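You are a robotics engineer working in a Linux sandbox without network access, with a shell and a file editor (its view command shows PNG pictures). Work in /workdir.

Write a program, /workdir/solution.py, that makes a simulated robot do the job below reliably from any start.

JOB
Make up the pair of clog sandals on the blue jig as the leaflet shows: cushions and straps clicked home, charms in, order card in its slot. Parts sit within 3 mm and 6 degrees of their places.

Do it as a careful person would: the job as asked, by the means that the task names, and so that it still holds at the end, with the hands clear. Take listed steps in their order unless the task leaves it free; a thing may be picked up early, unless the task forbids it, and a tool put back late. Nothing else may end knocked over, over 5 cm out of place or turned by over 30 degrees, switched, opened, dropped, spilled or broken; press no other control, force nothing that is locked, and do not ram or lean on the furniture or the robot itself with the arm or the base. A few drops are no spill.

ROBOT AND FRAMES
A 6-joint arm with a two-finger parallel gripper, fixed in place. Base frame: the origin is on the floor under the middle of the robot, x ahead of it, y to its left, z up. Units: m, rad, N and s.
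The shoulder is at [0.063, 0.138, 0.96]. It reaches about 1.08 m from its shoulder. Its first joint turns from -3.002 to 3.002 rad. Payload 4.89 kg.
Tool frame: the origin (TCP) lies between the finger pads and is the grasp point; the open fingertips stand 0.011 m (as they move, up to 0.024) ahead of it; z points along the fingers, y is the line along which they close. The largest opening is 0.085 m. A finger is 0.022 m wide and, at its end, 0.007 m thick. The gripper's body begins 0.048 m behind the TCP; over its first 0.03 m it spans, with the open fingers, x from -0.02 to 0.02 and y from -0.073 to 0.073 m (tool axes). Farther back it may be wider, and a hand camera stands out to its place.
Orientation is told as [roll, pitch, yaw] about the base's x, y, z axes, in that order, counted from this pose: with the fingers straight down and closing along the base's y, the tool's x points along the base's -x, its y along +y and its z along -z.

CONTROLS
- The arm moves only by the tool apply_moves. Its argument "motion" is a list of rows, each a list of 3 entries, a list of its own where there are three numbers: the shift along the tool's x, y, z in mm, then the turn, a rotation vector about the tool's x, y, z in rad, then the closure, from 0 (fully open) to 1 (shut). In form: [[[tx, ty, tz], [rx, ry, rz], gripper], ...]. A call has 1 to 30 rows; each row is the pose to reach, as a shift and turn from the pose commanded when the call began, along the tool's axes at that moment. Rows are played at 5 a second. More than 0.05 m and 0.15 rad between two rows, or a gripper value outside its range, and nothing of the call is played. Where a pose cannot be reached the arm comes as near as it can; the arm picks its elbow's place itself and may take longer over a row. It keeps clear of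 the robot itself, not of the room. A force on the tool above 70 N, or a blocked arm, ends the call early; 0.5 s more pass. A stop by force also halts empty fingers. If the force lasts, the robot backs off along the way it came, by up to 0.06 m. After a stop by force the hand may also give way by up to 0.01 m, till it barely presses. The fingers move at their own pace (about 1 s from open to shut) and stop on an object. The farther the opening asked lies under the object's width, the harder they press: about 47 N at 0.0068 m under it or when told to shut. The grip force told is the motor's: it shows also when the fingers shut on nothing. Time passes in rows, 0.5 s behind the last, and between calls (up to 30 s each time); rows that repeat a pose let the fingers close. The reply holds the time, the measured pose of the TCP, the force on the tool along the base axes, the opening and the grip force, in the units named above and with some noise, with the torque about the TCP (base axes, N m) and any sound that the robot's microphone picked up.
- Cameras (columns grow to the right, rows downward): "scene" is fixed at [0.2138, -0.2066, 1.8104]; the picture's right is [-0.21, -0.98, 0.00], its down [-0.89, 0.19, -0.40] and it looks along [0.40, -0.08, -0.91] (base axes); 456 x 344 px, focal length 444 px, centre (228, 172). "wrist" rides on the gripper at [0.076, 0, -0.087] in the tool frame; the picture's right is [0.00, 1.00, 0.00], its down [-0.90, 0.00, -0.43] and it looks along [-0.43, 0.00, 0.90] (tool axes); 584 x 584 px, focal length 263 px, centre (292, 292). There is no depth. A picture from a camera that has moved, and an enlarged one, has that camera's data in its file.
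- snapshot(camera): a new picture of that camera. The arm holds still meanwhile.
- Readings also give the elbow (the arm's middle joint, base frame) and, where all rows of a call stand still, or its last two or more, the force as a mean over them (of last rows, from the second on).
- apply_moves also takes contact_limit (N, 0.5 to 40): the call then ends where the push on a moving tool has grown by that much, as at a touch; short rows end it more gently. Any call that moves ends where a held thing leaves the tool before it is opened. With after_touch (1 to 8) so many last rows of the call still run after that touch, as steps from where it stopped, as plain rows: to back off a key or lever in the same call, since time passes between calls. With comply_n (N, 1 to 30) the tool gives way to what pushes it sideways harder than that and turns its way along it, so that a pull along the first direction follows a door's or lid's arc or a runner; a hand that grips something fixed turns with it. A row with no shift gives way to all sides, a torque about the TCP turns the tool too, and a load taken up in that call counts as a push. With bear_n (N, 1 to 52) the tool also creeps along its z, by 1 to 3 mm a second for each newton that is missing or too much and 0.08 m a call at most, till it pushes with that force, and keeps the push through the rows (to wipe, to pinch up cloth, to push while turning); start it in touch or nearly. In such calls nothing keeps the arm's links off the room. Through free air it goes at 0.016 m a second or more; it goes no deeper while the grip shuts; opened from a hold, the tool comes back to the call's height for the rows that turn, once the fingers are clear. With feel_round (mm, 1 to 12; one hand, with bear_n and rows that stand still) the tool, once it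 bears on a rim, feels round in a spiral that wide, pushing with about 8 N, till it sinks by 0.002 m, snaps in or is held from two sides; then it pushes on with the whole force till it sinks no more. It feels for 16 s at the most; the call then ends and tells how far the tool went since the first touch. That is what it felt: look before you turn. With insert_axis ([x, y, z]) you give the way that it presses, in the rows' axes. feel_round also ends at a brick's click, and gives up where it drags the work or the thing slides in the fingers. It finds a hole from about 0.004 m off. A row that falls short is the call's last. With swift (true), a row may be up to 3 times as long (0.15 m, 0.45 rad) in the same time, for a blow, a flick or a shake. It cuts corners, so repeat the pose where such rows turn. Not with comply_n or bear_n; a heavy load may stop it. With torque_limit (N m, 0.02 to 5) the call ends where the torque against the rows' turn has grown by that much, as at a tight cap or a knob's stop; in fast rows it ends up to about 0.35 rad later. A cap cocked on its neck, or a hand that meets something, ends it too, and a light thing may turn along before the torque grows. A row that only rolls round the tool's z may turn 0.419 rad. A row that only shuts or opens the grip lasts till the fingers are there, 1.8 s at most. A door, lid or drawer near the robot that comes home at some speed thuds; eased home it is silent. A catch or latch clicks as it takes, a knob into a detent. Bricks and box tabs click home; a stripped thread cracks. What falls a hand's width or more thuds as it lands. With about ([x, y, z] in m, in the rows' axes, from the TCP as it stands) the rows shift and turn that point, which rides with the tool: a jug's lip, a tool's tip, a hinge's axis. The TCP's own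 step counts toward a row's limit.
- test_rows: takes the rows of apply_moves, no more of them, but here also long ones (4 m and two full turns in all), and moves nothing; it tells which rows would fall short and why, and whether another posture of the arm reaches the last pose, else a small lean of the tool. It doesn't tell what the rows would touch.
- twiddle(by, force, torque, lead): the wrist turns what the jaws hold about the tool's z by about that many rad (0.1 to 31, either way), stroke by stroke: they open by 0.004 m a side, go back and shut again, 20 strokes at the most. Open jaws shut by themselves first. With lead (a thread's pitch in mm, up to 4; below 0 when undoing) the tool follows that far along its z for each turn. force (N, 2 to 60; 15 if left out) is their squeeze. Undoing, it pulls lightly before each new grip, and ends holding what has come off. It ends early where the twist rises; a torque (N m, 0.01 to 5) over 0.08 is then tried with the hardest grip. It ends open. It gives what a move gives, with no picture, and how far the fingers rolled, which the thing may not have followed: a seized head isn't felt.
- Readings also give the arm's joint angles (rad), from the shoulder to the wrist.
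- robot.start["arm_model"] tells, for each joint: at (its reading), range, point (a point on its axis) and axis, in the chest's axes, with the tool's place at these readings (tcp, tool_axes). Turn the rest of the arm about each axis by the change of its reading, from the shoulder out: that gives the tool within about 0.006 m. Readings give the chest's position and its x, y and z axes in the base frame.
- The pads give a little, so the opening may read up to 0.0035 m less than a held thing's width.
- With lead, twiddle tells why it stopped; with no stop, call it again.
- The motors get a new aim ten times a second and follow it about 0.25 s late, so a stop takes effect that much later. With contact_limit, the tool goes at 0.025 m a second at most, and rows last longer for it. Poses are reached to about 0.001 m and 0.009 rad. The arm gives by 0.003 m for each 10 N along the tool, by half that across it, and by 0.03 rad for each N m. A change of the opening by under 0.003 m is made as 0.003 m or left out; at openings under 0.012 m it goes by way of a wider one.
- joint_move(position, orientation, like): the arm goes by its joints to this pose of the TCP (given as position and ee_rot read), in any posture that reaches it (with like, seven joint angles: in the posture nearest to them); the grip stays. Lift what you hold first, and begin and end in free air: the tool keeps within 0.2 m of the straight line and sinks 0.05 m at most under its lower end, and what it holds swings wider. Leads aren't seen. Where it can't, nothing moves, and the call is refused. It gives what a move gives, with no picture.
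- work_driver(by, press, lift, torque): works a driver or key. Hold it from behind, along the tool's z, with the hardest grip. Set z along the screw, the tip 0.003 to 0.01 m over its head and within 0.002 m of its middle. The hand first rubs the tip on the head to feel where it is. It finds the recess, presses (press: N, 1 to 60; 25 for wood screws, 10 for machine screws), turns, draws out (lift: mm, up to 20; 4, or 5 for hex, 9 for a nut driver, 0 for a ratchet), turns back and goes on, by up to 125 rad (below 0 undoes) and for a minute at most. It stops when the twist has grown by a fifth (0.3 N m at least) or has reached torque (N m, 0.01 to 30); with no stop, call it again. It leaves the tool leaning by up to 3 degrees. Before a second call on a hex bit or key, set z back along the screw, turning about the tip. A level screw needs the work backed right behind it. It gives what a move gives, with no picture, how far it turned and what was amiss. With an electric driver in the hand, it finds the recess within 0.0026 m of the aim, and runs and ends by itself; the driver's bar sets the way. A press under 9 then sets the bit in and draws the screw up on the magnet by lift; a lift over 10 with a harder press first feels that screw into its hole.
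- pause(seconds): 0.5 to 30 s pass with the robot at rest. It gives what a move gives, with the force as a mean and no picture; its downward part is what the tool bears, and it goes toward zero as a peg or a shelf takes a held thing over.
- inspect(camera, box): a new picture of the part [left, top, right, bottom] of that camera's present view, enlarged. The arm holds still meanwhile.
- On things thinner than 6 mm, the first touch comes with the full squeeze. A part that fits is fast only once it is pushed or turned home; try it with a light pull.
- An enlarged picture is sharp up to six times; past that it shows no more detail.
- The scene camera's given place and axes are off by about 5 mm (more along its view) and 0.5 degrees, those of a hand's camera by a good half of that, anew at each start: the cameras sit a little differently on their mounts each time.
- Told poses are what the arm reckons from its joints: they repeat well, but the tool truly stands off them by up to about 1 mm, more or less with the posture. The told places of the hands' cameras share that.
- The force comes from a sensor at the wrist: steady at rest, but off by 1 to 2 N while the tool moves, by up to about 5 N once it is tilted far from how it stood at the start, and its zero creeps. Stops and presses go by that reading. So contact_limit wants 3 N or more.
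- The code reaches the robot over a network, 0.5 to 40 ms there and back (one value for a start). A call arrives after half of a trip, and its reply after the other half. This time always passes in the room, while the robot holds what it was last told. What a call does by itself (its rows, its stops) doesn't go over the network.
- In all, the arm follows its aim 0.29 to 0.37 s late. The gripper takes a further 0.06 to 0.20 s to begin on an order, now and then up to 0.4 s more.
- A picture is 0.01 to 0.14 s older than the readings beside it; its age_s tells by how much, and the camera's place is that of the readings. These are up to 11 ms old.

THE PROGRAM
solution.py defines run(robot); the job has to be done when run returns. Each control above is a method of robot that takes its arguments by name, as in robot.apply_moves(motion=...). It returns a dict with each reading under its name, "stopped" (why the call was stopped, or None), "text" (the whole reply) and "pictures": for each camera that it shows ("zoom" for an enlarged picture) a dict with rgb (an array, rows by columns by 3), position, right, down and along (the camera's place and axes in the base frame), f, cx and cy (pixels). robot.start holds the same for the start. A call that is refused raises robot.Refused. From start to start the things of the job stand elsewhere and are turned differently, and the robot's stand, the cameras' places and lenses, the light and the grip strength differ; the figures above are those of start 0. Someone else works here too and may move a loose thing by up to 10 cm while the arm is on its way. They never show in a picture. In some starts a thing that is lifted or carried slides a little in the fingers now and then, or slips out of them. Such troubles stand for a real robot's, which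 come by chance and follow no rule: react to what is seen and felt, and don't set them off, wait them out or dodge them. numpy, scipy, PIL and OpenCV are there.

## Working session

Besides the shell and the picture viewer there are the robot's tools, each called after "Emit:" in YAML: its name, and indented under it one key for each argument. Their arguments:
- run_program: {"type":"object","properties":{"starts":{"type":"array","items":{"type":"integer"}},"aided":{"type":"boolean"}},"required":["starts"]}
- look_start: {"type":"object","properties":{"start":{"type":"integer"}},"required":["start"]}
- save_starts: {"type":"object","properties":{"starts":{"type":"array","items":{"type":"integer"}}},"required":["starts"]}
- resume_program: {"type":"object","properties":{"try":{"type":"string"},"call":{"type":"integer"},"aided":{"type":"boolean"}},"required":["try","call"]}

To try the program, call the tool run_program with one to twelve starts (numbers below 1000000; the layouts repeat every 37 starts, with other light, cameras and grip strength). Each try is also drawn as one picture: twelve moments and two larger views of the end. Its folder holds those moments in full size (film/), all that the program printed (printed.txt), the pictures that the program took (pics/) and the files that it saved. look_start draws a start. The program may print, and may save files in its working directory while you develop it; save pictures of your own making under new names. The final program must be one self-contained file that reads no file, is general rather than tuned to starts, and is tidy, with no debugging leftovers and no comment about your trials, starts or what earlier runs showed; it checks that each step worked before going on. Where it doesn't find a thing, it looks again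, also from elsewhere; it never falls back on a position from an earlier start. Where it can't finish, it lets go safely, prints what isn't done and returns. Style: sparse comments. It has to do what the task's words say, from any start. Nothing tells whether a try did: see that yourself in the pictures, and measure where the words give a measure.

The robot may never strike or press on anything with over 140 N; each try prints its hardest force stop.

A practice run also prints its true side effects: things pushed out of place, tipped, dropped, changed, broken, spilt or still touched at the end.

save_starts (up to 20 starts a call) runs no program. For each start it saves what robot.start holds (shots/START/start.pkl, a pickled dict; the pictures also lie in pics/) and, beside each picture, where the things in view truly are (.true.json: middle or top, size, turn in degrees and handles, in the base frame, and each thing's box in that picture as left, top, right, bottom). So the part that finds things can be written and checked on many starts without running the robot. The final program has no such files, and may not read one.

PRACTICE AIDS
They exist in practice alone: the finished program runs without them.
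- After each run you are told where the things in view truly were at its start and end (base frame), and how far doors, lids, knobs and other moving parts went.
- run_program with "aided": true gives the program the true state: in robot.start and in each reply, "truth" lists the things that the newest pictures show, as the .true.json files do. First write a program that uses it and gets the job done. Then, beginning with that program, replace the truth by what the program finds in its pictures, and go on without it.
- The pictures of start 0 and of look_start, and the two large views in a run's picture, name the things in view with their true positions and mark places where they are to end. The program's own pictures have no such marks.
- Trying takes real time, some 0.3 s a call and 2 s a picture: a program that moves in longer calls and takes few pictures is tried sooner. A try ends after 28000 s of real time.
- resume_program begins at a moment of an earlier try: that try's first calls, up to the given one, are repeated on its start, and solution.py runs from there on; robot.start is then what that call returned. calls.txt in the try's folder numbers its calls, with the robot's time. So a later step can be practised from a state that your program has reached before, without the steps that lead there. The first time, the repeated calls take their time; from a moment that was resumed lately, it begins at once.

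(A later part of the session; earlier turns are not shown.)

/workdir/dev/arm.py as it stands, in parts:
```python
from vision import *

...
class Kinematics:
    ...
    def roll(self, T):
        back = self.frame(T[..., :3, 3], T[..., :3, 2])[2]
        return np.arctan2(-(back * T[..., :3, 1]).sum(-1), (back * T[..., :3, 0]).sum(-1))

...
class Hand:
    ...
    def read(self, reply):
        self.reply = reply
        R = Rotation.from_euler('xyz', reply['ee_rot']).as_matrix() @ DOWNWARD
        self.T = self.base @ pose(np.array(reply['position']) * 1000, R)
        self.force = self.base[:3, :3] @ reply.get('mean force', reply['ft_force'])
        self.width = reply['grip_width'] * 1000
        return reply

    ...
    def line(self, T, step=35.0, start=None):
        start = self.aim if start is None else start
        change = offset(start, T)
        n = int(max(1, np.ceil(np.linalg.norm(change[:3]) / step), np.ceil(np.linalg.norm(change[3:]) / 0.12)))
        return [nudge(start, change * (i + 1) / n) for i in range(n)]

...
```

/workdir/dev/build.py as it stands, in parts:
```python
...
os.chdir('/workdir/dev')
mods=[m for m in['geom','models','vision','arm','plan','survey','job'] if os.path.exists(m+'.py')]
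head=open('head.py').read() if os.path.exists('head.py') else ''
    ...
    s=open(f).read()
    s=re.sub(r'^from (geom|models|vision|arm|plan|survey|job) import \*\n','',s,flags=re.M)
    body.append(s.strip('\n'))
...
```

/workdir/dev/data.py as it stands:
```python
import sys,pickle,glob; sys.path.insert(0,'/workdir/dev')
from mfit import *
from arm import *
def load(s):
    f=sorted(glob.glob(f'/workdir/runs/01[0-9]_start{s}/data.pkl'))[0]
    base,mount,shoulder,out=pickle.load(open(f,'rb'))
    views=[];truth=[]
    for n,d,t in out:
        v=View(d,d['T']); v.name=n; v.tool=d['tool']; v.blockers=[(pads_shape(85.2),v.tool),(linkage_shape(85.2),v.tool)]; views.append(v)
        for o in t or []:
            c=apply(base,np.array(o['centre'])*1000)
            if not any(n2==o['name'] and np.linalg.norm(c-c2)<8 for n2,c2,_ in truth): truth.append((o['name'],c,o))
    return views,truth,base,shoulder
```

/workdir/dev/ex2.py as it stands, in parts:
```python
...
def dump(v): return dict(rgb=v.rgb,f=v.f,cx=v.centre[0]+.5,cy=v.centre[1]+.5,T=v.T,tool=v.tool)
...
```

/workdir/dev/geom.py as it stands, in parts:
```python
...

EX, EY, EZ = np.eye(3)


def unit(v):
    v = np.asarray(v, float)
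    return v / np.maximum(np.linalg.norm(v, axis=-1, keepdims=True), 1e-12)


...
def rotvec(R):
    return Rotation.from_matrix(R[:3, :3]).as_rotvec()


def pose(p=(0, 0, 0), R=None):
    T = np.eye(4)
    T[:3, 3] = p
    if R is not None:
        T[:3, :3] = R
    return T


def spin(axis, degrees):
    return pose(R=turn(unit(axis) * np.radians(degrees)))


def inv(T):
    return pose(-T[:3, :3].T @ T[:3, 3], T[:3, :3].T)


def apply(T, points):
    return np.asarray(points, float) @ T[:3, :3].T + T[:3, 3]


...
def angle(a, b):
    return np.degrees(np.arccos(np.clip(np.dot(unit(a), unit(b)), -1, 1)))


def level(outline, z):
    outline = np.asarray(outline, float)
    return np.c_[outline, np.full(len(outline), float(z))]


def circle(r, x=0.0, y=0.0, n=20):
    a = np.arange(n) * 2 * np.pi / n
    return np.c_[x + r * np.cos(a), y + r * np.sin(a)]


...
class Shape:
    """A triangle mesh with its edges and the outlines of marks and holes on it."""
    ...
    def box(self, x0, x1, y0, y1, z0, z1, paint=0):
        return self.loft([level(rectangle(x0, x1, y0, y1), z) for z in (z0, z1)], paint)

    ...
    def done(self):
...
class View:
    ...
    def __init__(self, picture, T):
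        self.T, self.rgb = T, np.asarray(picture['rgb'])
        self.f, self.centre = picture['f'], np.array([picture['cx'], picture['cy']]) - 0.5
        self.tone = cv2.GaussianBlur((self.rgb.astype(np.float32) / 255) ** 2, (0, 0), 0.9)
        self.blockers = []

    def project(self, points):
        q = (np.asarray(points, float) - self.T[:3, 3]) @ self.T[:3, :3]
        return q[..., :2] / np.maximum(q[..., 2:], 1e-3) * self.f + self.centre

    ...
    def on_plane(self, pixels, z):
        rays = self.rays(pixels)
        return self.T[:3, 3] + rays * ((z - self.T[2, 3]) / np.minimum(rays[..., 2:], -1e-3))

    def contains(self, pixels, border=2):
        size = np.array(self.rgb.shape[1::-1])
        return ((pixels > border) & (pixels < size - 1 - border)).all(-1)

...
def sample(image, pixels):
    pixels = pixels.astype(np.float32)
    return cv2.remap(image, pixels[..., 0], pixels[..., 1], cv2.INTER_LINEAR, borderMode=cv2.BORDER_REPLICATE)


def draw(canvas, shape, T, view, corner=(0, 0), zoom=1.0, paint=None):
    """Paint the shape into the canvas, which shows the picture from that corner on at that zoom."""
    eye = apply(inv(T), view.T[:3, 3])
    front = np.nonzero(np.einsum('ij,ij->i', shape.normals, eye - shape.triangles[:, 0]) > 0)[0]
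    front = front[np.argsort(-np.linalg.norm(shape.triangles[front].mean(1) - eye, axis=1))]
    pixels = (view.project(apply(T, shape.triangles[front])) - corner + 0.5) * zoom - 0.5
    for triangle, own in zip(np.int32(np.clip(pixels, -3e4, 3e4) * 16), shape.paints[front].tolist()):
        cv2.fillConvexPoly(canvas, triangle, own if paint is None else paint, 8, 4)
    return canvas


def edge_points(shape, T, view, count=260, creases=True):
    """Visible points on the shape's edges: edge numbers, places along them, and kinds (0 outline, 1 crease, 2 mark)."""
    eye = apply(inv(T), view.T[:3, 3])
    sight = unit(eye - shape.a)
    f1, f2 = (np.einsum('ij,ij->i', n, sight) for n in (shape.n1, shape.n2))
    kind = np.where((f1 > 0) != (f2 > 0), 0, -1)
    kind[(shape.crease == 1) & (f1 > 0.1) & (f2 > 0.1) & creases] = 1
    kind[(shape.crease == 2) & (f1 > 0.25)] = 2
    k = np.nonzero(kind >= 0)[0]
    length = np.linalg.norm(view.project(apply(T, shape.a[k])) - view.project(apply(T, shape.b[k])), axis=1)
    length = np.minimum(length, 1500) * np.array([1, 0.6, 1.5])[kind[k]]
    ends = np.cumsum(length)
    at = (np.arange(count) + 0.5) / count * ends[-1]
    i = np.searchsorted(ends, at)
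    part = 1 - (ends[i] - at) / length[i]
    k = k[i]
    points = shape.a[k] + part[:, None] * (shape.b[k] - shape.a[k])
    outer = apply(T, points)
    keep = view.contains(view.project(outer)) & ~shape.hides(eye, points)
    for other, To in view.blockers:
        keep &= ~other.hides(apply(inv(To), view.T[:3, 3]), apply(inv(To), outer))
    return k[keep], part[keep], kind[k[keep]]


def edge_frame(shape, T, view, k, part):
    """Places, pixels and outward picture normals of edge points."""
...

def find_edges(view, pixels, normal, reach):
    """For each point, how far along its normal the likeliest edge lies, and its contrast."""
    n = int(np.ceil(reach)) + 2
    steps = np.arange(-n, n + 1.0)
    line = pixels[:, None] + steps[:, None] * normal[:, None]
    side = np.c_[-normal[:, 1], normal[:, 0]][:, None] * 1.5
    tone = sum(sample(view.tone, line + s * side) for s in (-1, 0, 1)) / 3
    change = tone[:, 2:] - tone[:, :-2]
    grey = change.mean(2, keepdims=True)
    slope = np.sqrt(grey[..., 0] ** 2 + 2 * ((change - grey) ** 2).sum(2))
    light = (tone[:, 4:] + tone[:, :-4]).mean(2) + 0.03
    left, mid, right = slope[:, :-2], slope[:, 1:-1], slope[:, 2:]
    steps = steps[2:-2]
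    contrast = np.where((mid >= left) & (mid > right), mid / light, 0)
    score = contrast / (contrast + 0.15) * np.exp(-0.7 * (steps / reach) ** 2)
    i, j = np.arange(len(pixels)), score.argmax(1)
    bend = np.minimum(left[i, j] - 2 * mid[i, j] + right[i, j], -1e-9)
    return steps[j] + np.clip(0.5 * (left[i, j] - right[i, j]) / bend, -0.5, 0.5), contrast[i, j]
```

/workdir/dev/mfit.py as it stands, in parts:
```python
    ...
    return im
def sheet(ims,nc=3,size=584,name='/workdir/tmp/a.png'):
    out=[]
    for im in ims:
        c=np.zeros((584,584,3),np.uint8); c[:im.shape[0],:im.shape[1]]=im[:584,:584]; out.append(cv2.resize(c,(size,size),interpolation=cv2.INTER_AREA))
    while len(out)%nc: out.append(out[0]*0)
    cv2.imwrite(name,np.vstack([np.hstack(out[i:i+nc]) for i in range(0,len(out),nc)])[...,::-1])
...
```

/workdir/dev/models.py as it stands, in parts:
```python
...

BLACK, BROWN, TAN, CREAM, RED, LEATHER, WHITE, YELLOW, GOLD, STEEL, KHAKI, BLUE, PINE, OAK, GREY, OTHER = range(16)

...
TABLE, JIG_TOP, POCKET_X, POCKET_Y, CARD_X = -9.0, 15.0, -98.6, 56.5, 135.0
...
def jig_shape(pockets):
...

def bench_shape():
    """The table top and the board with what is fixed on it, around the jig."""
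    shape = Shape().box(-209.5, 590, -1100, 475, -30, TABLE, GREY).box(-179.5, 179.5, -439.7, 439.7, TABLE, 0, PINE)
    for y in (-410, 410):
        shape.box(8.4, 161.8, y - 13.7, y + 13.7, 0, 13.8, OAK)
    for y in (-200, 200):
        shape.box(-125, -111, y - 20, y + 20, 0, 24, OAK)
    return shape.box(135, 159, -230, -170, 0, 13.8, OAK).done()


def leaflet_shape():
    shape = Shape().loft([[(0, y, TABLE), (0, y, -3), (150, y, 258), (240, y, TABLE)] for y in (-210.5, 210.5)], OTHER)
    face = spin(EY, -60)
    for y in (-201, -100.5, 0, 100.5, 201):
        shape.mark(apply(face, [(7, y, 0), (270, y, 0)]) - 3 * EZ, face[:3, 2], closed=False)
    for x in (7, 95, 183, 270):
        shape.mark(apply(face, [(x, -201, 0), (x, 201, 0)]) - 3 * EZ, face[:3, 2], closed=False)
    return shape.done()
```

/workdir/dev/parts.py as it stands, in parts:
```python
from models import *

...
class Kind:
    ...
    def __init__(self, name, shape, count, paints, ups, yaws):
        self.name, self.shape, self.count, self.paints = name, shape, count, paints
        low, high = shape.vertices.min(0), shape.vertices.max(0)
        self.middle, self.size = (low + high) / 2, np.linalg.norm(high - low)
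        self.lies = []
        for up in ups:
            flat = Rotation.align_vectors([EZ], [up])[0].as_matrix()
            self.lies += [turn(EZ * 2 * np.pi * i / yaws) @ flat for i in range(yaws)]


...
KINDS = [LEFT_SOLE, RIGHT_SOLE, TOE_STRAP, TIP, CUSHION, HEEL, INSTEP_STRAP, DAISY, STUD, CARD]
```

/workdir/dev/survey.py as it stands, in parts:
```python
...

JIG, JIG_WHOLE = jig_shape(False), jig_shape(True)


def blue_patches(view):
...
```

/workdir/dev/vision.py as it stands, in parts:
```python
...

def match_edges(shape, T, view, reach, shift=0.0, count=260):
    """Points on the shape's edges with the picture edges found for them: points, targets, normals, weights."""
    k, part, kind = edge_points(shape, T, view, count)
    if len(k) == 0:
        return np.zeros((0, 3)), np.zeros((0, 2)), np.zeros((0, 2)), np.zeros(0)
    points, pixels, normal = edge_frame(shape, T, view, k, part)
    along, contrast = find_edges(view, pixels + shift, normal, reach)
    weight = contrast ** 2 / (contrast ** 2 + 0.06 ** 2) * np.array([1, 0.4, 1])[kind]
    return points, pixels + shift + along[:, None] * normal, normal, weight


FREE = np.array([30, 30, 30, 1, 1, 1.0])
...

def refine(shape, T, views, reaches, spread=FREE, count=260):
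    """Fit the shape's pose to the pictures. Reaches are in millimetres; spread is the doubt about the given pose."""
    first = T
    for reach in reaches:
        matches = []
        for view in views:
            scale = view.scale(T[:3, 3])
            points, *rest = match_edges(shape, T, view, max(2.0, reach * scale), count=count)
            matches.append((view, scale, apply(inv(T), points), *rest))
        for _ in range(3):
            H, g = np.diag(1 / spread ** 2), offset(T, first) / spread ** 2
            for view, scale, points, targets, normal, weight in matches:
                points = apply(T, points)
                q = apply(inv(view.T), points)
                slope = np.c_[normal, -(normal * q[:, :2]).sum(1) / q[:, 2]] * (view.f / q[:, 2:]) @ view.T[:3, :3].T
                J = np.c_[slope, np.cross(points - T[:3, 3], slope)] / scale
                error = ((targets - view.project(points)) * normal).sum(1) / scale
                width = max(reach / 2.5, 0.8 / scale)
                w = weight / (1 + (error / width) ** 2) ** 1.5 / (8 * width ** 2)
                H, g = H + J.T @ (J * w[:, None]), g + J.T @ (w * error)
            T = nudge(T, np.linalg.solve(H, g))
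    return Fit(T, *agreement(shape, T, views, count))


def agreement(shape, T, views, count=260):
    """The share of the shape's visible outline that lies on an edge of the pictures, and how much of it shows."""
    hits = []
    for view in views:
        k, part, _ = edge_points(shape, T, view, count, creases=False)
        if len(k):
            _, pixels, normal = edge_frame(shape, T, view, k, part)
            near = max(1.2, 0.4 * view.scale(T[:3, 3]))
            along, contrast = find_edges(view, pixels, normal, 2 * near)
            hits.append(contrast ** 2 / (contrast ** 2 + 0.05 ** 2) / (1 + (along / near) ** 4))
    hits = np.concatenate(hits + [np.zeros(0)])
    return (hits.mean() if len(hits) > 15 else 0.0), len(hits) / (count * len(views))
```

```bash
cd /workdir; python3 - <<'E'
s=open('dev/models.py').read()
s=s.replace("GREY, OTHER = range(16)","GREY, FLOOR, OTHER = range(17)")
a=s.index('def bench_shape'); b=s.index('def leaflet_shape')
s=s[:a]+'''def bench_shapes():
    """The table, the board and what stands fixed on them, in the jig's frame; last comes the neighbours' place."""
    boxes = [(-209.5, 590, -1100, 475, -30, TABLE, GREY), (-179.5, 179.5, -439.7, 439.7, TABLE, 0, PINE),
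             (135, 159, -230, -170, 0, 13.8, OAK)]
    for side in (-1, 1):
        boxes.append((8.4, 161.8, side * 410 - 13.7, side * 410 + 13.7, 0, 13.8, OAK))
        boxes.append((-125, -111, side * 200 - 20, side * 200 + 20, 0, 24, OAK))
    boxes += [(x - 15, x + 15, y - 15, y + 15, TABLE, 16, OTHER) for x in (121, 184, 247) for y in (-528, -592, -656)]
    return [Shape().box(*box).done() for box in boxes]


'''+s[b:]
open('dev/models.py','w').write(s)
s=open('dev/geom.py').read()
a=s.index('def draw('); b=s.index('def edge_points')
s=s[:a]+'''def draw(canvas, shape, T, view, corner=(0, 0), zoom=1.0, paint=None):
    """Paint the shape into the canvas, which shows the picture from that corner on at that zoom."""
    T = inv(view.T) @ T
    triangles = apply(T, shape.triangles)
    front = np.nonzero((np.einsum('ij,ij->i', shape.normals @ T[:3, :3].T, triangles[:, 0]) < 0)
                       & (triangles[..., 2].max(1) > NEAREST))[0]
    front = front[np.argsort(-np.linalg.norm(triangles[front].mean(1), axis=1))]

    def pixels(q):
        flat = (q[..., :2] / np.maximum(q[..., 2:], NEAREST) * view.f + view.centre - corner + 0.5) * zoom - 0.5
        return np.int32(flat * 16)

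    cut = (triangles[front, :, 2].min(1) < NEAREST).tolist()
    for i, outline, own, behind in zip(front, pixels(triangles[front]), shape.paints[front].tolist(), cut):
        if behind:
            ring = []
            for a, b in zip(triangles[i], np.roll(triangles[i], -1, 0)):
                ring += [a] if a[2] > NEAREST else []
                ring += [a + (b - a) * (NEAREST - a[2]) / (b[2] - a[2])] if (a[2] > NEAREST) != (b[2] > NEAREST) else []
            outline = pixels(np.array(ring))
        cv2.fillConvexPoly(canvas, outline, own if paint is None else paint, 8, 4)
    return canvas


'''+s[b:]
s=s.replace("EX, EY, EZ = np.eye(3)\n","EX, EY, EZ = np.eye(3)\nNEAREST = 30.0\n")
s=s.replace('''        self.blockers = []

''','''        self.blockers, self.odds = [], None

''')
s=s.replace("def edge_points(shape, T, view, count=260, creases=True):","def edge_points(shape, T, view, count=260, creases=True, others=()):")
s=s.replace("for other, To in view.blockers:","for other, To in [*view.blockers, *others]:")
s=s.replace('''    k = np.nonzero(kind >= 0)[0]
''','''    k = np.nonzero(kind >= 0)[0]
''')
s=s.replace("def find_edges(view, pixels, normal, reach):","def find_edges(view, pixels, normal, reach, paints=None):")
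s=s.replace('''    i, j = np.arange(len(pixels)), score.argmax(1)
''','''    if paints is not None and view.odds is not None:
        for paint in np.unique(paints[paints >= 0]):
            odds = np.tanh(sample(view.odds[paint], line[paints == paint]) / 2)
            score[paints == paint] *= 1 + 0.35 * (odds[:, :-4] - odds[:, 4:])
    i, j = np.arange(len(pixels)), score.argmax(1)
''')
open('dev/geom.py','w').write(s)
s=open('dev/vision.py').read()
s=s.replace("from models import *","from parts import *")
s=s.replace("def match_edges(shape, T, view, reach, shift=0.0, count=260):","def match_edges(shape, T, view, reach, shift=0.0, count=260, others=()):")
s=s.replace("k, part, kind = edge_points(shape, T, view, count)\n","k, part, kind = edge_points(shape, T, view, count, others=others)\n")
s=s.replace("find_edges(view, pixels + shift, normal, reach)","find_edges(view, pixels + shift, normal, reach, np.where(kind == 0, shape.paint[k], -1))")
s=s.replace("spread=FREE, count=260):","spread=FREE, count=260, others=()):")
s=s.replace("max(2.0, reach * scale), count=count)","max(2.0, reach * scale), count=count, others=others)")
s=s.replace("agreement(shape, T, views, count))","agreement(shape, T, views, count, others))")
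s=s.replace("def agreement(shape, T, views, count=260):","def agreement(shape, T, views, count=260, others=()):")
s=s.replace("edge_points(shape, T, view, count, creases=False)","edge_points(shape, T, view, count, False, others)")
open('dev/vision.py','w').write(s)
E
cat > dev/scene.py <<'E'
from vision import *

# For each paint, against the board: mean brightness, redness and yellowness (as logarithms), their spreads,
# and how redness follows brightness and yellowness follows both.
COLOURS = {
    BLACK: (-0.97, -0.07, -0.21, 0.25, 0.024, 0.03, -0.02, -0.03, 0.8),
    BROWN: (-0.49, 0.12, -0.07, 0.211, 0.045, 0.043, -0.16, -0.24, 1.26),
    TAN: (-0.31, 0.2, 0.28, 0.148, 0.022, 0.055, -0.03, -0.08, 1.01),
    CREAM: (0.29, -0.09, -0.16, 0.135, 0.03, 0.023, -0.03, -0.05, 0.34),
    RED: (-0.75, 0.75, -0.07, 0.3, 0.158, 0.068, -0.16, -0.28, -0.3),
    LEATHER: (-0.85, 0.36, 0.2, 0.35, 0.08, 0.08, -0.15, -0.1, 0.8),
    WHITE: (0.33, -0.13, -0.26, 0.168, 0.022, 0.024, -0.07, -0.1, 0.81),
    YELLOW: (0.01, -0, 0.53, 0.161, 0.031, 0.164, -0.1, -1.04, 3.96),
    GOLD: (-0.36, 0.08, 0.58, 0.402, 0.052, 0.149, -0.25, -0.85, 1.74),
    STEEL: (-0.64, -0.02, -0.07, 0.655, 0.05, 0.049, -0.07, -0.09, 2.15),
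    KHAKI: (-0.21, -0.08, 0.09, 0.266, 0.03, 0.058, -0.1, -0.21, 0.14),
    BLUE: (-0.37, -0.22, -0.45, 0.144, 0.023, 0.024, 0.04, 0.06, 0.58),
    PINE: (-0.01, -0, -0, 0.177, 0.019, 0.029, -0.07, -0.1, 0.9),
    OAK: (-0.15, 0.09, 0.05, 0.223, 0.028, 0.051, -0.16, -0.28, 1.43),
    GREY: (0.25, -0.15, -0.28, 0.14, 0.014, 0.019, -0.01, -0.02, 0.05),
    FLOOR: (-0.57, 0.02, 0.03, 0.2, 0.04, 0.05, 0, 0, 0.5)}
MAP_CORNER, MAP_SIZE = np.array([-420.0, -800.0]), (1000, 1560)
JIG, JIG_WHOLE, LEAFLET = jig_shape(False), jig_shape(True), leaflet_shape()


def tints(view):
    log = np.log(cv2.GaussianBlur(view.rgb.astype(np.float32), (0, 0), 1.0) + 8)
    return np.stack([log.mean(2), log[..., 0] - log[..., 1], log[..., 1] - log[..., 2]])


def likeness(tint, paint):
    light, red, yellow, s_light, s_red, s_yellow, red_by_light, yellow_by_light, yellow_by_red = COLOURS[paint]
    a = tint[0] - light
    b = tint[1] - red - red_by_light * a
    c = tint[2] - yellow - yellow_by_light * a - yellow_by_red * b
    t = 1 / (1 + ((a / s_light) ** 2 + (b / s_red) ** 2 + (c / s_yellow) ** 2) / 5)
    return (t * t) ** 2 / (s_light * s_red * s_yellow)


def stamp(heights, shape, T):
    """Raise a height map of 1 mm cells to the shape's upper side."""
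    triangles = apply(T, shape.triangles) - np.r_[MAP_CORNER, 0]
    normals = unit(shape.normals @ T[:3, :3].T)
    for t, n in zip(triangles[normals[:, 2] > 0.02], normals[normals[:, 2] > 0.02]):
        x0, y0 = np.maximum(np.floor(t.min(0)[:2]), 0).astype(int)
        x1, y1 = np.minimum(np.ceil(t.max(0)[:2]) + 1, heights.shape).astype(int)
        if x1 > x0 and y1 > y0:
            inside = np.zeros((x1 - x0, y1 - y0), np.uint8)
            cv2.fillConvexPoly(inside, np.int32((t[:, 1::-1] - [y0, x0]) * 16), 1, 8, 4)
            x, y = np.ogrid[x0:x1, y0:y1]
            z = np.clip(t[0, 2] - (n[0] * (x - t[0, 0]) + n[1] * (y - t[0, 1])) / n[2], t[:, 2].min(), t[:, 2].max())
            np.maximum(heights[x0:x1, y0:y1], z, out=heights[x0:x1, y0:y1], where=inside > 0, casting='unsafe')
    return heights


def height_at(heights, points):
    x, y = (np.clip(np.rint(points[..., i] - MAP_CORNER[i]), 0, heights.shape[i] - 1).astype(int) for i in (0, 1))
    return heights[x, y]


class Thing:
    def __init__(self, kind, T, score=0.0):
        self.kind, self.T, self.score = kind, T, score

    @property
    def middle(self):
        return apply(self.T, self.kind.middle)

    def points(self):
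        return apply(self.T, self.kind.shape.vertices)


class Scene:
    """What stands on the bench, in the jig's frame: fixed things, parts already fitted, and loose parts."""

    def __init__(self):
        self.fixed, self.fitted, self.loose = [], [], []
        self.ground = np.full(MAP_SIZE, -200, np.float32)
        self.board, self.richness = None, 1.0
        for shape in bench_shapes() + [JIG_WHOLE]:
            self.fix(shape, np.eye(4))

    def fix(self, shape, T):
        self.fixed.append((shape, T))
        stamp(self.ground, shape, T)

    def fit_in(self, thing):
        self.fitted.append(thing)
        stamp(self.ground, thing.kind.shape, thing.T)

    def backdrop(self, view):
        """The paint that each pixel would show with no loose part about."""
        paints = np.full(view.rgb.shape[:2], FLOOR, np.uint8)
        for shape, T in self.fixed + [(thing.kind.shape, thing.T) for thing in self.fitted]:
            draw(paints, shape, T, view)
        for shape, T in view.blockers:
            draw(paints, shape, T, view, paint=OTHER)
        return paints

    def learn_light(self, views):
        pairs = [(tints(view), self.backdrop(view)) for view in views]
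        self.board, table = (np.median(np.concatenate([tint[:, paints == paint] for tint, paints in pairs], 1), 1)
                             for paint in (PINE, GREY))
        self.richness = float(np.clip(np.linalg.norm((self.board - table)[1:]) / 0.32, 0.6, 1.5))

    def weigh(self, view):
        """Give the view, for each paint, the log odds that a pixel shows it rather than the backdrop."""
        paints = self.backdrop(view)
        tint = (tints(view) - self.board[:, None, None]) / np.float32([1, self.richness, self.richness])[:, None, None]
        known = np.isin(paints, (PINE, GREY, BLUE))
        if known.mean() > 0.2:
            usual = np.array([COLOURS.get(paint, [0])[0] for paint in range(OTHER + 1)])
            tint[0] -= 0.7 * np.percentile(tint[0][known] - usual[paints[known]], 60)
        like = {paint: likeness(tint, paint) for paint in COLOURS}
        anything = sum(like[paint] for paint in range(BLUE)) / BLUE
        backdrop, blur = np.zeros_like(anything), np.ones((5, 5), np.uint8)
        for paint in np.unique(paints):
            near = cv2.dilate(np.uint8(paints == paint), blur) > 0
            np.maximum(backdrop, like[paint] if paint != OTHER else anything * 4, out=backdrop, where=near)
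        rest = 0.85 * backdrop + 0.15 * anything + 0.5
        view.odds = [np.clip(np.log((like[paint] + 0.1) / rest), -3, 3) for paint in range(BLUE)]
        for odds in view.odds:
            odds[paints == OTHER] = np.minimum(odds[paints == OTHER], 0)
        view.searchable = (cv2.dilate(np.uint8(paints != FLOOR), np.ones((25, 25), np.uint8)) > 0) & (paints != OTHER)
        return view

    def rest(self, kind, T):
        """T moved up or down so that the part just touches what is fixed under it."""
        points = apply(T, kind.shape.vertices)
        ground = np.maximum(height_at(self.ground, points), TABLE)
        return pose(T[:3, 3] + EZ * np.percentile(ground - points[:, 2], 99), T[:3, :3])

    def neighbours(self, kind, T, skip=None):
        middle = apply(T, kind.middle)
        return [(thing.kind.shape, thing.T) for thing in self.loose + self.fitted if thing is not skip
                and np.linalg.norm(thing.middle - middle) < (thing.kind.size + kind.size) / 2 + 15]

    def guesses(self, kind, view, pixel, reach, count=3):
        """The poses whose silhouettes match the picture best near that pixel."""
        spot = view.on_plane(pixel, 10)
        spot = view.on_plane(pixel, 10 + max(height_at(self.ground, spot), TABLE))
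        zoom = min(1.0, np.clip(55 / kind.size, 0.55, 1.6) / view.scale(spot))
        half = np.abs(view.project(spot + 0.5 * kind.size * np.r_[np.eye(3), -np.eye(3)]) - pixel).max() * 1.15
        side, pad = int(2 * half * zoom) + 2, int(reach * zoom) + 1
        corner = pixel - side / 2 / zoom
        warp = np.float32([[zoom, 0, 0], [0, zoom, 0]])
        warp[:, 2] = (0.5 - corner) * zoom - 0.5 + pad

        def cut(image, outside):
            return cv2.warpAffine(cv2.GaussianBlur(image, (0, 0), 0.6 / zoom), warp, (side + 2 * pad,) * 2, borderValue=outside)

        odds = [cut(view.odds[paint], -0.3) for paint in kind.paints[:2]]
        field = [0.5 * cv2.GaussianBlur(layer, (0, 0), 0.8) for layer in edge_field(cut(view.tone, 0))]
        found = []
        for R in kind.lies:
            T = pose(spot - R @ kind.middle, R)
            canvas = draw(np.full((side, side), OTHER, np.uint8), kind.shape, T, view, corner, zoom)
            masks = [np.float32(canvas == paint) for paint in kind.paints[:2]]
            outline = outline_field(np.float32(canvas != OTHER))
            score = cv2.matchTemplate(np.dstack(odds + field), np.dstack(masks + [12 * e for e in outline]), cv2.TM_CCORR)
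            _, best, _, at = cv2.minMaxLoc(score)
            found.append((best, R, pixel + (np.array(at) - pad) / zoom))
        poses = []
        for _, R, at in sorted(found, key=lambda f: -f[0]):
            if len(poses) < count and all(angle(R[:, 2], P[:3, 2]) > 25 or (kind.size > 40 and angle(R[:, 1], P[:3, 1]) > 25) for P in poses):
                middle = spot
                for _ in range(3):
                    T = self.rest(kind, pose(middle - R @ kind.middle, R))
                    middle = view.on_plane(at, apply(T, kind.middle)[2])
                poses.append(pose(middle - R @ kind.middle, R))
        return poses

    def judge(self, kind, T, views, others):
        """How well a pose explains the pictures, by its edges and its colours; 1 is about perfect."""
        edges, seen = agreement(kind.shape, T, views, 200, others)
        total = area = 0
        for view in views:
            canvas = draw(np.full(view.rgb.shape[:2], OTHER, np.uint8), kind.shape, T, view)
            for paint in kind.paints:
                odds = view.odds[paint][canvas == paint]
                total, area = total + np.tanh(odds / 2).sum(), area + len(odds)
        return 0.7 * edges + 0.4 * total / max(area, 1) - 0.5 * max(0, 0.3 - seen)

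    def settle(self, kind, T, views, reaches, skip=None, spread=None):
        """A part near that pose, fitted to those of the pictures that show it."""
        views = [view for view in views if view.contains(view.project(apply(T, kind.middle)), 8)]
        if not views:
            return Thing(kind, T, -1)
        others = self.neighbours(kind, T, skip)
        if spread is None:
            spread = np.array([10, 10, 6, 0.3, 0.3, 0.5] if len(views) > 1 else [10, 10, 1, 0.1, 0.1, 0.5])
        T = refine(kind.shape, T, views, reaches, spread, 200, others).T
        afloat = abs(self.rest(kind, T)[2, 3] - T[2, 3])
        return Thing(kind, T, self.judge(kind, T, views, others) - 0.02 * np.clip(afloat - 3, 0, 15))

    def seeds(self, kind, view):
        """Patches of the kind's paints that no known part explains: middle pixel and size."""
        mask = np.uint8((np.max([view.odds[paint] for paint in kind.telling], 0) > 1.2) & view.searchable)
        known = np.zeros_like(mask)
        for thing in self.loose:
            draw(known, thing.kind.shape, thing.T, view, paint=1)
        scale = view.scale(view.on_plane(np.array(mask.shape) / 2, 0))
        grow = np.ones((2 * int(2.5 * scale) + 1,) * 2, np.uint8)
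        mask = cv2.morphologyEx(mask, cv2.MORPH_OPEN, np.ones((max(2, int(1.5 * scale)),) * 2)) & (1 - cv2.dilate(known, grow))
        _, _, stats, _ = cv2.connectedComponentsWithStats(cv2.morphologyEx(mask, cv2.MORPH_CLOSE, grow))
        return [(s[:2] + s[2:4] / 2, s[2:4].max() / scale, s[4] / scale ** 2, scale) for s in stats[1:] if s[4] > kind.least * scale ** 2]

    def missing(self, kind):
        return kind.count - sum(thing.kind is kind for thing in self.loose + self.fitted)

    def search(self, views, kinds=KINDS):
        """Add the loose parts that show in these pictures."""
        for kind in kinds:
            tried = []
            while self.missing(kind) > 0:
                seeds = [(view, *seed) for view in views for seed in self.seeds(kind, view)]
                seeds = [s for s in seeds if not any(s[0] is v and np.linalg.norm(s[1] - p) < 3 for v, p in tried)]
                seeds.sort(key=lambda s: -min(s[3], 6 * kind.least) * (1.5 - np.abs(s[1] / len(s[0].rgb) * 2 - 1).max()))
                for view, pixel, extent, area, scale in seeds[:12 - len(tried)]:
                    tried.append((view, pixel))
                    reach = (abs(kind.size - extent) / 2 + 4) * scale
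                    fits = [self.settle(kind, T, views, kind.reaches) for T in self.guesses(kind, view, pixel, reach)]
                    best = max(fits, key=lambda thing: thing.score)
                    self.log.append((best, area))
                    if best.score > GOOD and all(np.linalg.norm(t.middle - best.middle) > 12 for t in self.loose):
                        self.loose.append(best)
                        break
                else:
                    break


GOOD = 0.55
Scene.log = []


def edge_field(tone):
    """Edge strength, levelled off, times the cosine and sine of twice the edge's direction."""
    root = np.sqrt(np.maximum(tone, 0))
    dx, dy = (cv2.Sobel(root, cv2.CV_32F, *d, scale=1 / 8) for d in ((1, 0), (0, 1)))
    xx, yy, xy = ((a * b).sum(2) for a, b in ((dx, dx), (dy, dy), (dx, dy)))
    norm = xx + yy + 0.03 ** 2
    return [(xx - yy) / norm, 2 * xy / norm]


def outline_field(mask):
    dx, dy = (cv2.Sobel(mask, cv2.CV_32F, *d, scale=1 / 8) for d in ((1, 0), (0, 1)))
    norm = np.sqrt(dx * dx + dy * dy) + 1e-6
    return [(dx * dx - dy * dy) / norm, 2 * dx * dy / norm]


def find_leaflet(view):
    """The leaflet's stand, from the pattern of its twelve pictures."""
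    face = pose(-3 * EZ) @ spin(EY, -60)
    cells = [(x, y, 0) for x in (40, 128, 215) for y in (-150, -50, 50, 150)]
    dark = np.concatenate([np.add(cells, d) for d in ((0, 0, 0), (-12, 0, 0), (0, -22, 0), (0, 22, 0))])
    light = np.concatenate([np.add(cells, d) for d in ((-24, -40, 0), (-24, 40, 0), (24, -42, 0), (24, 42, 0))])
    grey = cv2.GaussianBlur(view.rgb.mean(2).astype(np.float32), (0, 0), 1.5)
    x, y = np.meshgrid(np.arange(180, 290, 5), np.arange(-130, 131, 5))
    shifts = level(np.c_[x.ravel(), y.ravel()], 0)
    best = []
    for yaw in range(-16, 17, 2):
        a, b = (sample(grey, view.project(shifts[:, None] + apply(spin(EZ, yaw) @ face, p))) for p in (light, dark))
        score = np.tanh((a - b) / 40).mean(1)
        best.append((score.max(), pose(shifts[score.argmax()]) @ spin(EZ, yaw)))
    score, T = max(best, key=lambda b: b[0])
    return refine(LEAFLET, T, [view], (6, 4), np.array([4, 4, 1e-3, 1e-4, 1e-4, 0.02])).T if score > 0.4 else None
E
python3 - <<'E'
s=open('/workdir/dev/parts.py').read()
s=s.replace("        self.lies = []\n","""        self.telling = paints if self.size < 40 else paints[:1]
        self.least = 8 if self.size < 40 else 60 if self.size < 150 else 2000
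        self.reaches = (2.5, 1.5, 1) if self.size < 40 else (5, 3, 2, 1.2)
        self.lies = []
""")
open('/workdir/dev/parts.py','w').write(s)
s=open('/workdir/dev/arm.py').read()
s=s.replace("from vision import *","from scene import *"); open('/workdir/dev/arm.py','w').write(s)
s=open('/workdir/dev/survey.py').read()
s=s.replace("JIG, JIG_WHOLE = jig_shape(False), jig_shape(True)\n\n",""); open('/workdir/dev/survey.py','w').write(s)
s=open('/workdir/dev/build.py').read()
s=s.replace("['geom','models','vision','arm','plan','survey','job']","['geom','models','parts','vision','scene','arm','plan','survey','job']").replace("geom|models|","geom|models|parts|scene|"); open('/workdir/dev/build.py','w').write(s)
E
cat > tmp/det.py <<'E'
import sys,time; sys.path.insert(0,'/workdir/dev')
from data import *
cv2.setNumThreads(1)
TN={'heel tip':'pinned heel tip','heel':'clog heel','left sole':'left clog sole','right sole':'right clog sole','cushion':'heel cushion','daisy':'daisy charm','stud':'stud charm'}
def detect(s):
    V,truth,base,_=load(s); t0=time.time(); S=Scene(); S.log=[]
    L=find_leaflet(V[9]); S.fix(LEAFLET,L); V=V[:9]; S.learn_light(V)
    for v in V: S.weigh(v)
    t1=time.time(); S.search(V)
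    print(s,'leaf',L[:2,3].round(),np.degrees(rotvec(L)[2]).round(),'t %.1f %.1f'%(t1-t0,time.time()-t1),'missing',[(k.name,S.missing(k)) for k in KINDS if S.missing(k)])
    o=[]
    for t in S.loose:
        d=[(np.linalg.norm(c-t.middle),o_['tilt']) for n,c,o_ in truth if n==TN.get(t.kind.name,t.kind.name)]
        d=min(d) if d else (99,0); tilt=angle(t.T[:3,2],EZ)
        o.append('%s %.2f'%(t.kind.name[:4],t.score)+('' if d[0]>30 else '!d%.0f,t%.0f/%d'%(d[0],tilt,d[1]) if d[0]>3 or abs(tilt-d[1])>8 else '*'))
    print('   ',', '.join(o)); print('    rej',', '.join('%s %.2f'%(t.kind.name[:4],t.score) for t,a in S.log if t not in S.loose and t.score>.3),len(S.log))
    return S,V
if __name__=='__main__':
    for s in map(int,sys.argv[1:]):
        S,V=detect(s); pickle.dump(([(t.kind.name,t.T,t.score) for t in S.loose],S.fixed[-1][1]),open(f'tmp/det{s}.pkl','wb'))
E
export OMP_NUM_THREADS=1 OPENBLAS_NUM_THREADS=1; (python3 tmp/det.py 0 1 2 3 4 > tmp/o1 2>&1 & python3 tmp/det.py 5 6 7 8 9 > tmp/o2 2>&1; wait); cat tmp/o1 tmp/o2
```

```text
0 leaf [243.  22.] -6.0 t 0.8 10.8 missing []
    left 0.92*, righ 0.95*, toe  0.84*, toe  0.92*, heel 0.89*, heel 0.94*, cush 0.81!d4,t19/0, cush 0.83*, heel 0.95*, heel 0.96*, inst 0.79, inst 0.75, dais 0.89*, dais 0.76*, dais 0.81*, dais 0.80*, stud 0.79!d2,t8/0, stud 0.89*, orde 1.01!d11,t4/3
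    rej left 0.44, dais 0.32 28
1 leaf [191. -61.] 1.0 t 0.8 11.6 missing [('daisy', 1)]
    left 0.95*, righ 0.65!d7,t1/0, toe  0.91*, toe  0.85, heel 0.96*, heel 0.95*, cush 0.89!d2,t19/0, cush 0.84!d2,t32/20, heel 0.97*, heel 0.96*, inst 0.82, inst 0.87, dais 0.85*, dais 0.82*, dais 0.72*, stud 0.85!d1,t20/0, stud 0.89*, orde 1.02!d11,t4/3
    rej left 0.41, dais 0.44, dais 0.49 31
2 leaf [231. -21.] -4.0 t 0.7 12.8 missing [('daisy', 1)]
    left 0.92*, righ 0.64!d7,t1/0, toe  0.80*, toe  0.81*, heel 0.94*, heel 0.93*, cush 0.78!d3,t20/0, cush 0.82!d3,t19/0, heel 0.95*, heel 0.93*, inst 0.74, inst 0.79, dais 0.86*, dais 0.86*, dais 0.59*, stud 0.94*, stud 0.78!d4,t16/180, orde 0.98!d10,t3/3
    rej left 0.43, dais 0.53, dais 0.89, dais 0.31 30
3 leaf [226. -30.] -4.0 t 0.6 11.7 missing [('daisy', 1)]
    left 0.93*, righ 0.78*, toe  0.87, toe  0.95*, heel 0.95*, heel 0.93*, cush 0.87!d4,t18/0, cush 0.81!d3,t18/0, heel 0.97*, heel 0.97*, inst 0.90, inst 0.84, dais 0.90*, dais 0.82*, dais 0.84*, stud 0.88*, stud 0.88!d2,t10/0, orde 1.01!d11,t4/3
    rej left 0.31, dais 0.44, dais 0.44 31
4 leaf [221.   9.] -6.0 t 0.7 9.9 missing [('daisy', 1)]
    left 0.94*, righ 0.55!d9,t2/0, toe  0.57!d3,t79/90, toe  0.81, heel 0.93*, heel 0.91*, cush 0.86!d3,t31/16, cush 0.80!d3,t20/0, heel 0.91*, heel 0.95*, inst 0.86, inst 0.83, dais 0.82*, dais 0.77*, dais 0.79*, stud 0.91!d0,t9/0, stud 0.86!d1,t11/0, orde 0.70!d12,t3/3
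    rej dais 0.32 28
5 leaf [221. -20.] 3.0 t 0.9 11.8 missing [('daisy', 1)]
    left 0.94*, righ 0.93*, toe  0.96, toe  0.82*, heel 0.89*, heel 0.94*, cush 0.80*, cush 0.92!d1,t18/0, heel 0.95*, heel 0.95*, inst 0.82, inst 0.83, dais 0.57*, dais 0.60!d5,t134/43, dais 0.75*, stud 0.88*, stud 0.84!d1,t19/0, orde 0.74!d12,t4/3
    rej dais 0.32, dais 0.46 35
6 leaf [225.  50.] 4.0 t 0.9 11.7 missing []
    left 0.95*, righ 0.72!d4,t1/0, toe  0.86*, toe  0.84, heel 0.96*, heel 0.96*, cush 0.82!d4,t19/0, cush 0.66!d3,t26/23, heel 0.96*, heel 0.94*, inst 0.88, inst 0.82, dais 0.75*, dais 0.80*, dais 0.64!d5,t131/43, dais 0.79*, stud 0.88*, stud 0.81!d1,t22/0, orde 0.76!d12,t4/3
    rej left 0.43 30
7 leaf [237.   1.] -4.0 t 0.7 12.2 missing []
    left 0.92*, righ 0.64!d7,t0/0, toe  0.87*, toe  0.94, heel 0.89*, heel 0.94*, cush 0.85!d4,t18/0, cush 0.71!d3,t16/0, heel 0.97*, heel 0.95*, inst 0.78, inst 0.74, dais 0.81*, dais 0.73*, dais 0.68*, dais 0.88*, stud 0.93*, stud 0.90*, orde 1.03!d11,t4/3
    rej left 0.43, heel 0.40, inst 0.53, dais 0.35 29
8 leaf [247.  -0.] 4.0 t 0.7 13.9 missing [('instep strap', 1)]
    left 0.94*, righ 0.90*, toe  0.81*, toe  0.85, heel 0.94*, heel 0.95*, cush 0.85!d2,t17/0, cush 0.87!d3,t33/17, heel 0.97*, heel 0.94*, inst 0.83, dais 0.71*, dais 0.84*, dais 0.78*, dais 0.79*, stud 0.79*, stud 0.91!d2,t3/48, orde 0.81!d10,t4/3
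    rej left 0.41, inst 0.36, inst 0.45, dais 0.33 32
9 leaf [201. -61.] 1.0 t 0.7 12.5 missing [('daisy', 2)]
    left 0.95*, righ 0.59!d9,t3/0, toe  0.96*, toe  0.80*, heel 0.90*, heel 0.92*, cush 0.79!d4,t17/0, cush 0.80!d3,t20/0, heel 0.94*, heel 0.94*, inst 0.74, inst 0.77, dais 0.81*, dais 0.81*, stud 0.94*, stud 0.87*, orde 1.03!d11,t3/3
    rej left 0.46, dais 0.37, dais 0.52, dais 0.34, dais 0.51, stud 0.33 32
```

```bash
cd /workdir; cat > tmp/show.py <<'E'
import sys; sys.path.insert(0,'/workdir/dev')
from data import *
K={k.name:k for k in KINDS}
def crop(v,c,r,things=(),size=220):
    p=v.project(c); h=r*v.scale(c); z=size/(2*h)
    M=np.float32([[z,0,size/2-z*p[0]],[0,z,size/2-z*p[1]]]); im=cv2.warpAffine(v.rgb,M,(size,size),flags=cv2.INTER_CUBIC)
    for k,T in things:
        kk,part,kind=edge_points(k.shape,T,v,120)
        if len(kk):
            for q in edge_frame(k.shape,T,v,kk,part)[1]: cv2.circle(im,tuple(np.int32((M@np.r_[q,1])*16)),10,(0,255,0),-1,cv2.LINE_AA,4)
    return im
def grid(ims,nc,name='/workdir/tmp/a.png'):
    ims=list(ims)
    while len(ims)%nc: ims.append(ims[0]*0)
    cv2.imwrite(name,np.vstack([np.hstack(ims[i:i+nc]) for i in range(0,len(ims),nc)])[...,::-1])
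if __name__=='__main__':
    ims=[]
    for s in range(10):
        V,truth,_,_=load(s); D=[(K[n],T) for n,T,sc in pickle.load(open(f'tmp/det{s}.pkl','rb'))[0]]
        for n,c,o in truth:
            if 'charm' in n and (o['tilt']>5 or min(np.linalg.norm(apply(T,k.middle)-c) for k,T in D)>5):
                vs=sorted([v for v in V[:9] if v.contains(v.project(c),10)],key=lambda v:np.linalg.norm(v.project(c)-292))[:2]
                for v in (vs*2)[:2]:
                    im=crop(v,c,25,[d for d in D if d[0].size<40],200); cv2.putText(im,'%d t%d %d,%d n%d'%(s,o['tilt'],c[0],c[1],len(vs)),(2,12),0,.45,(0,0,255)); ims.append(im)
    grid(ims,8)
E
python3 tmp/show.py
```

```text
(no output)
```

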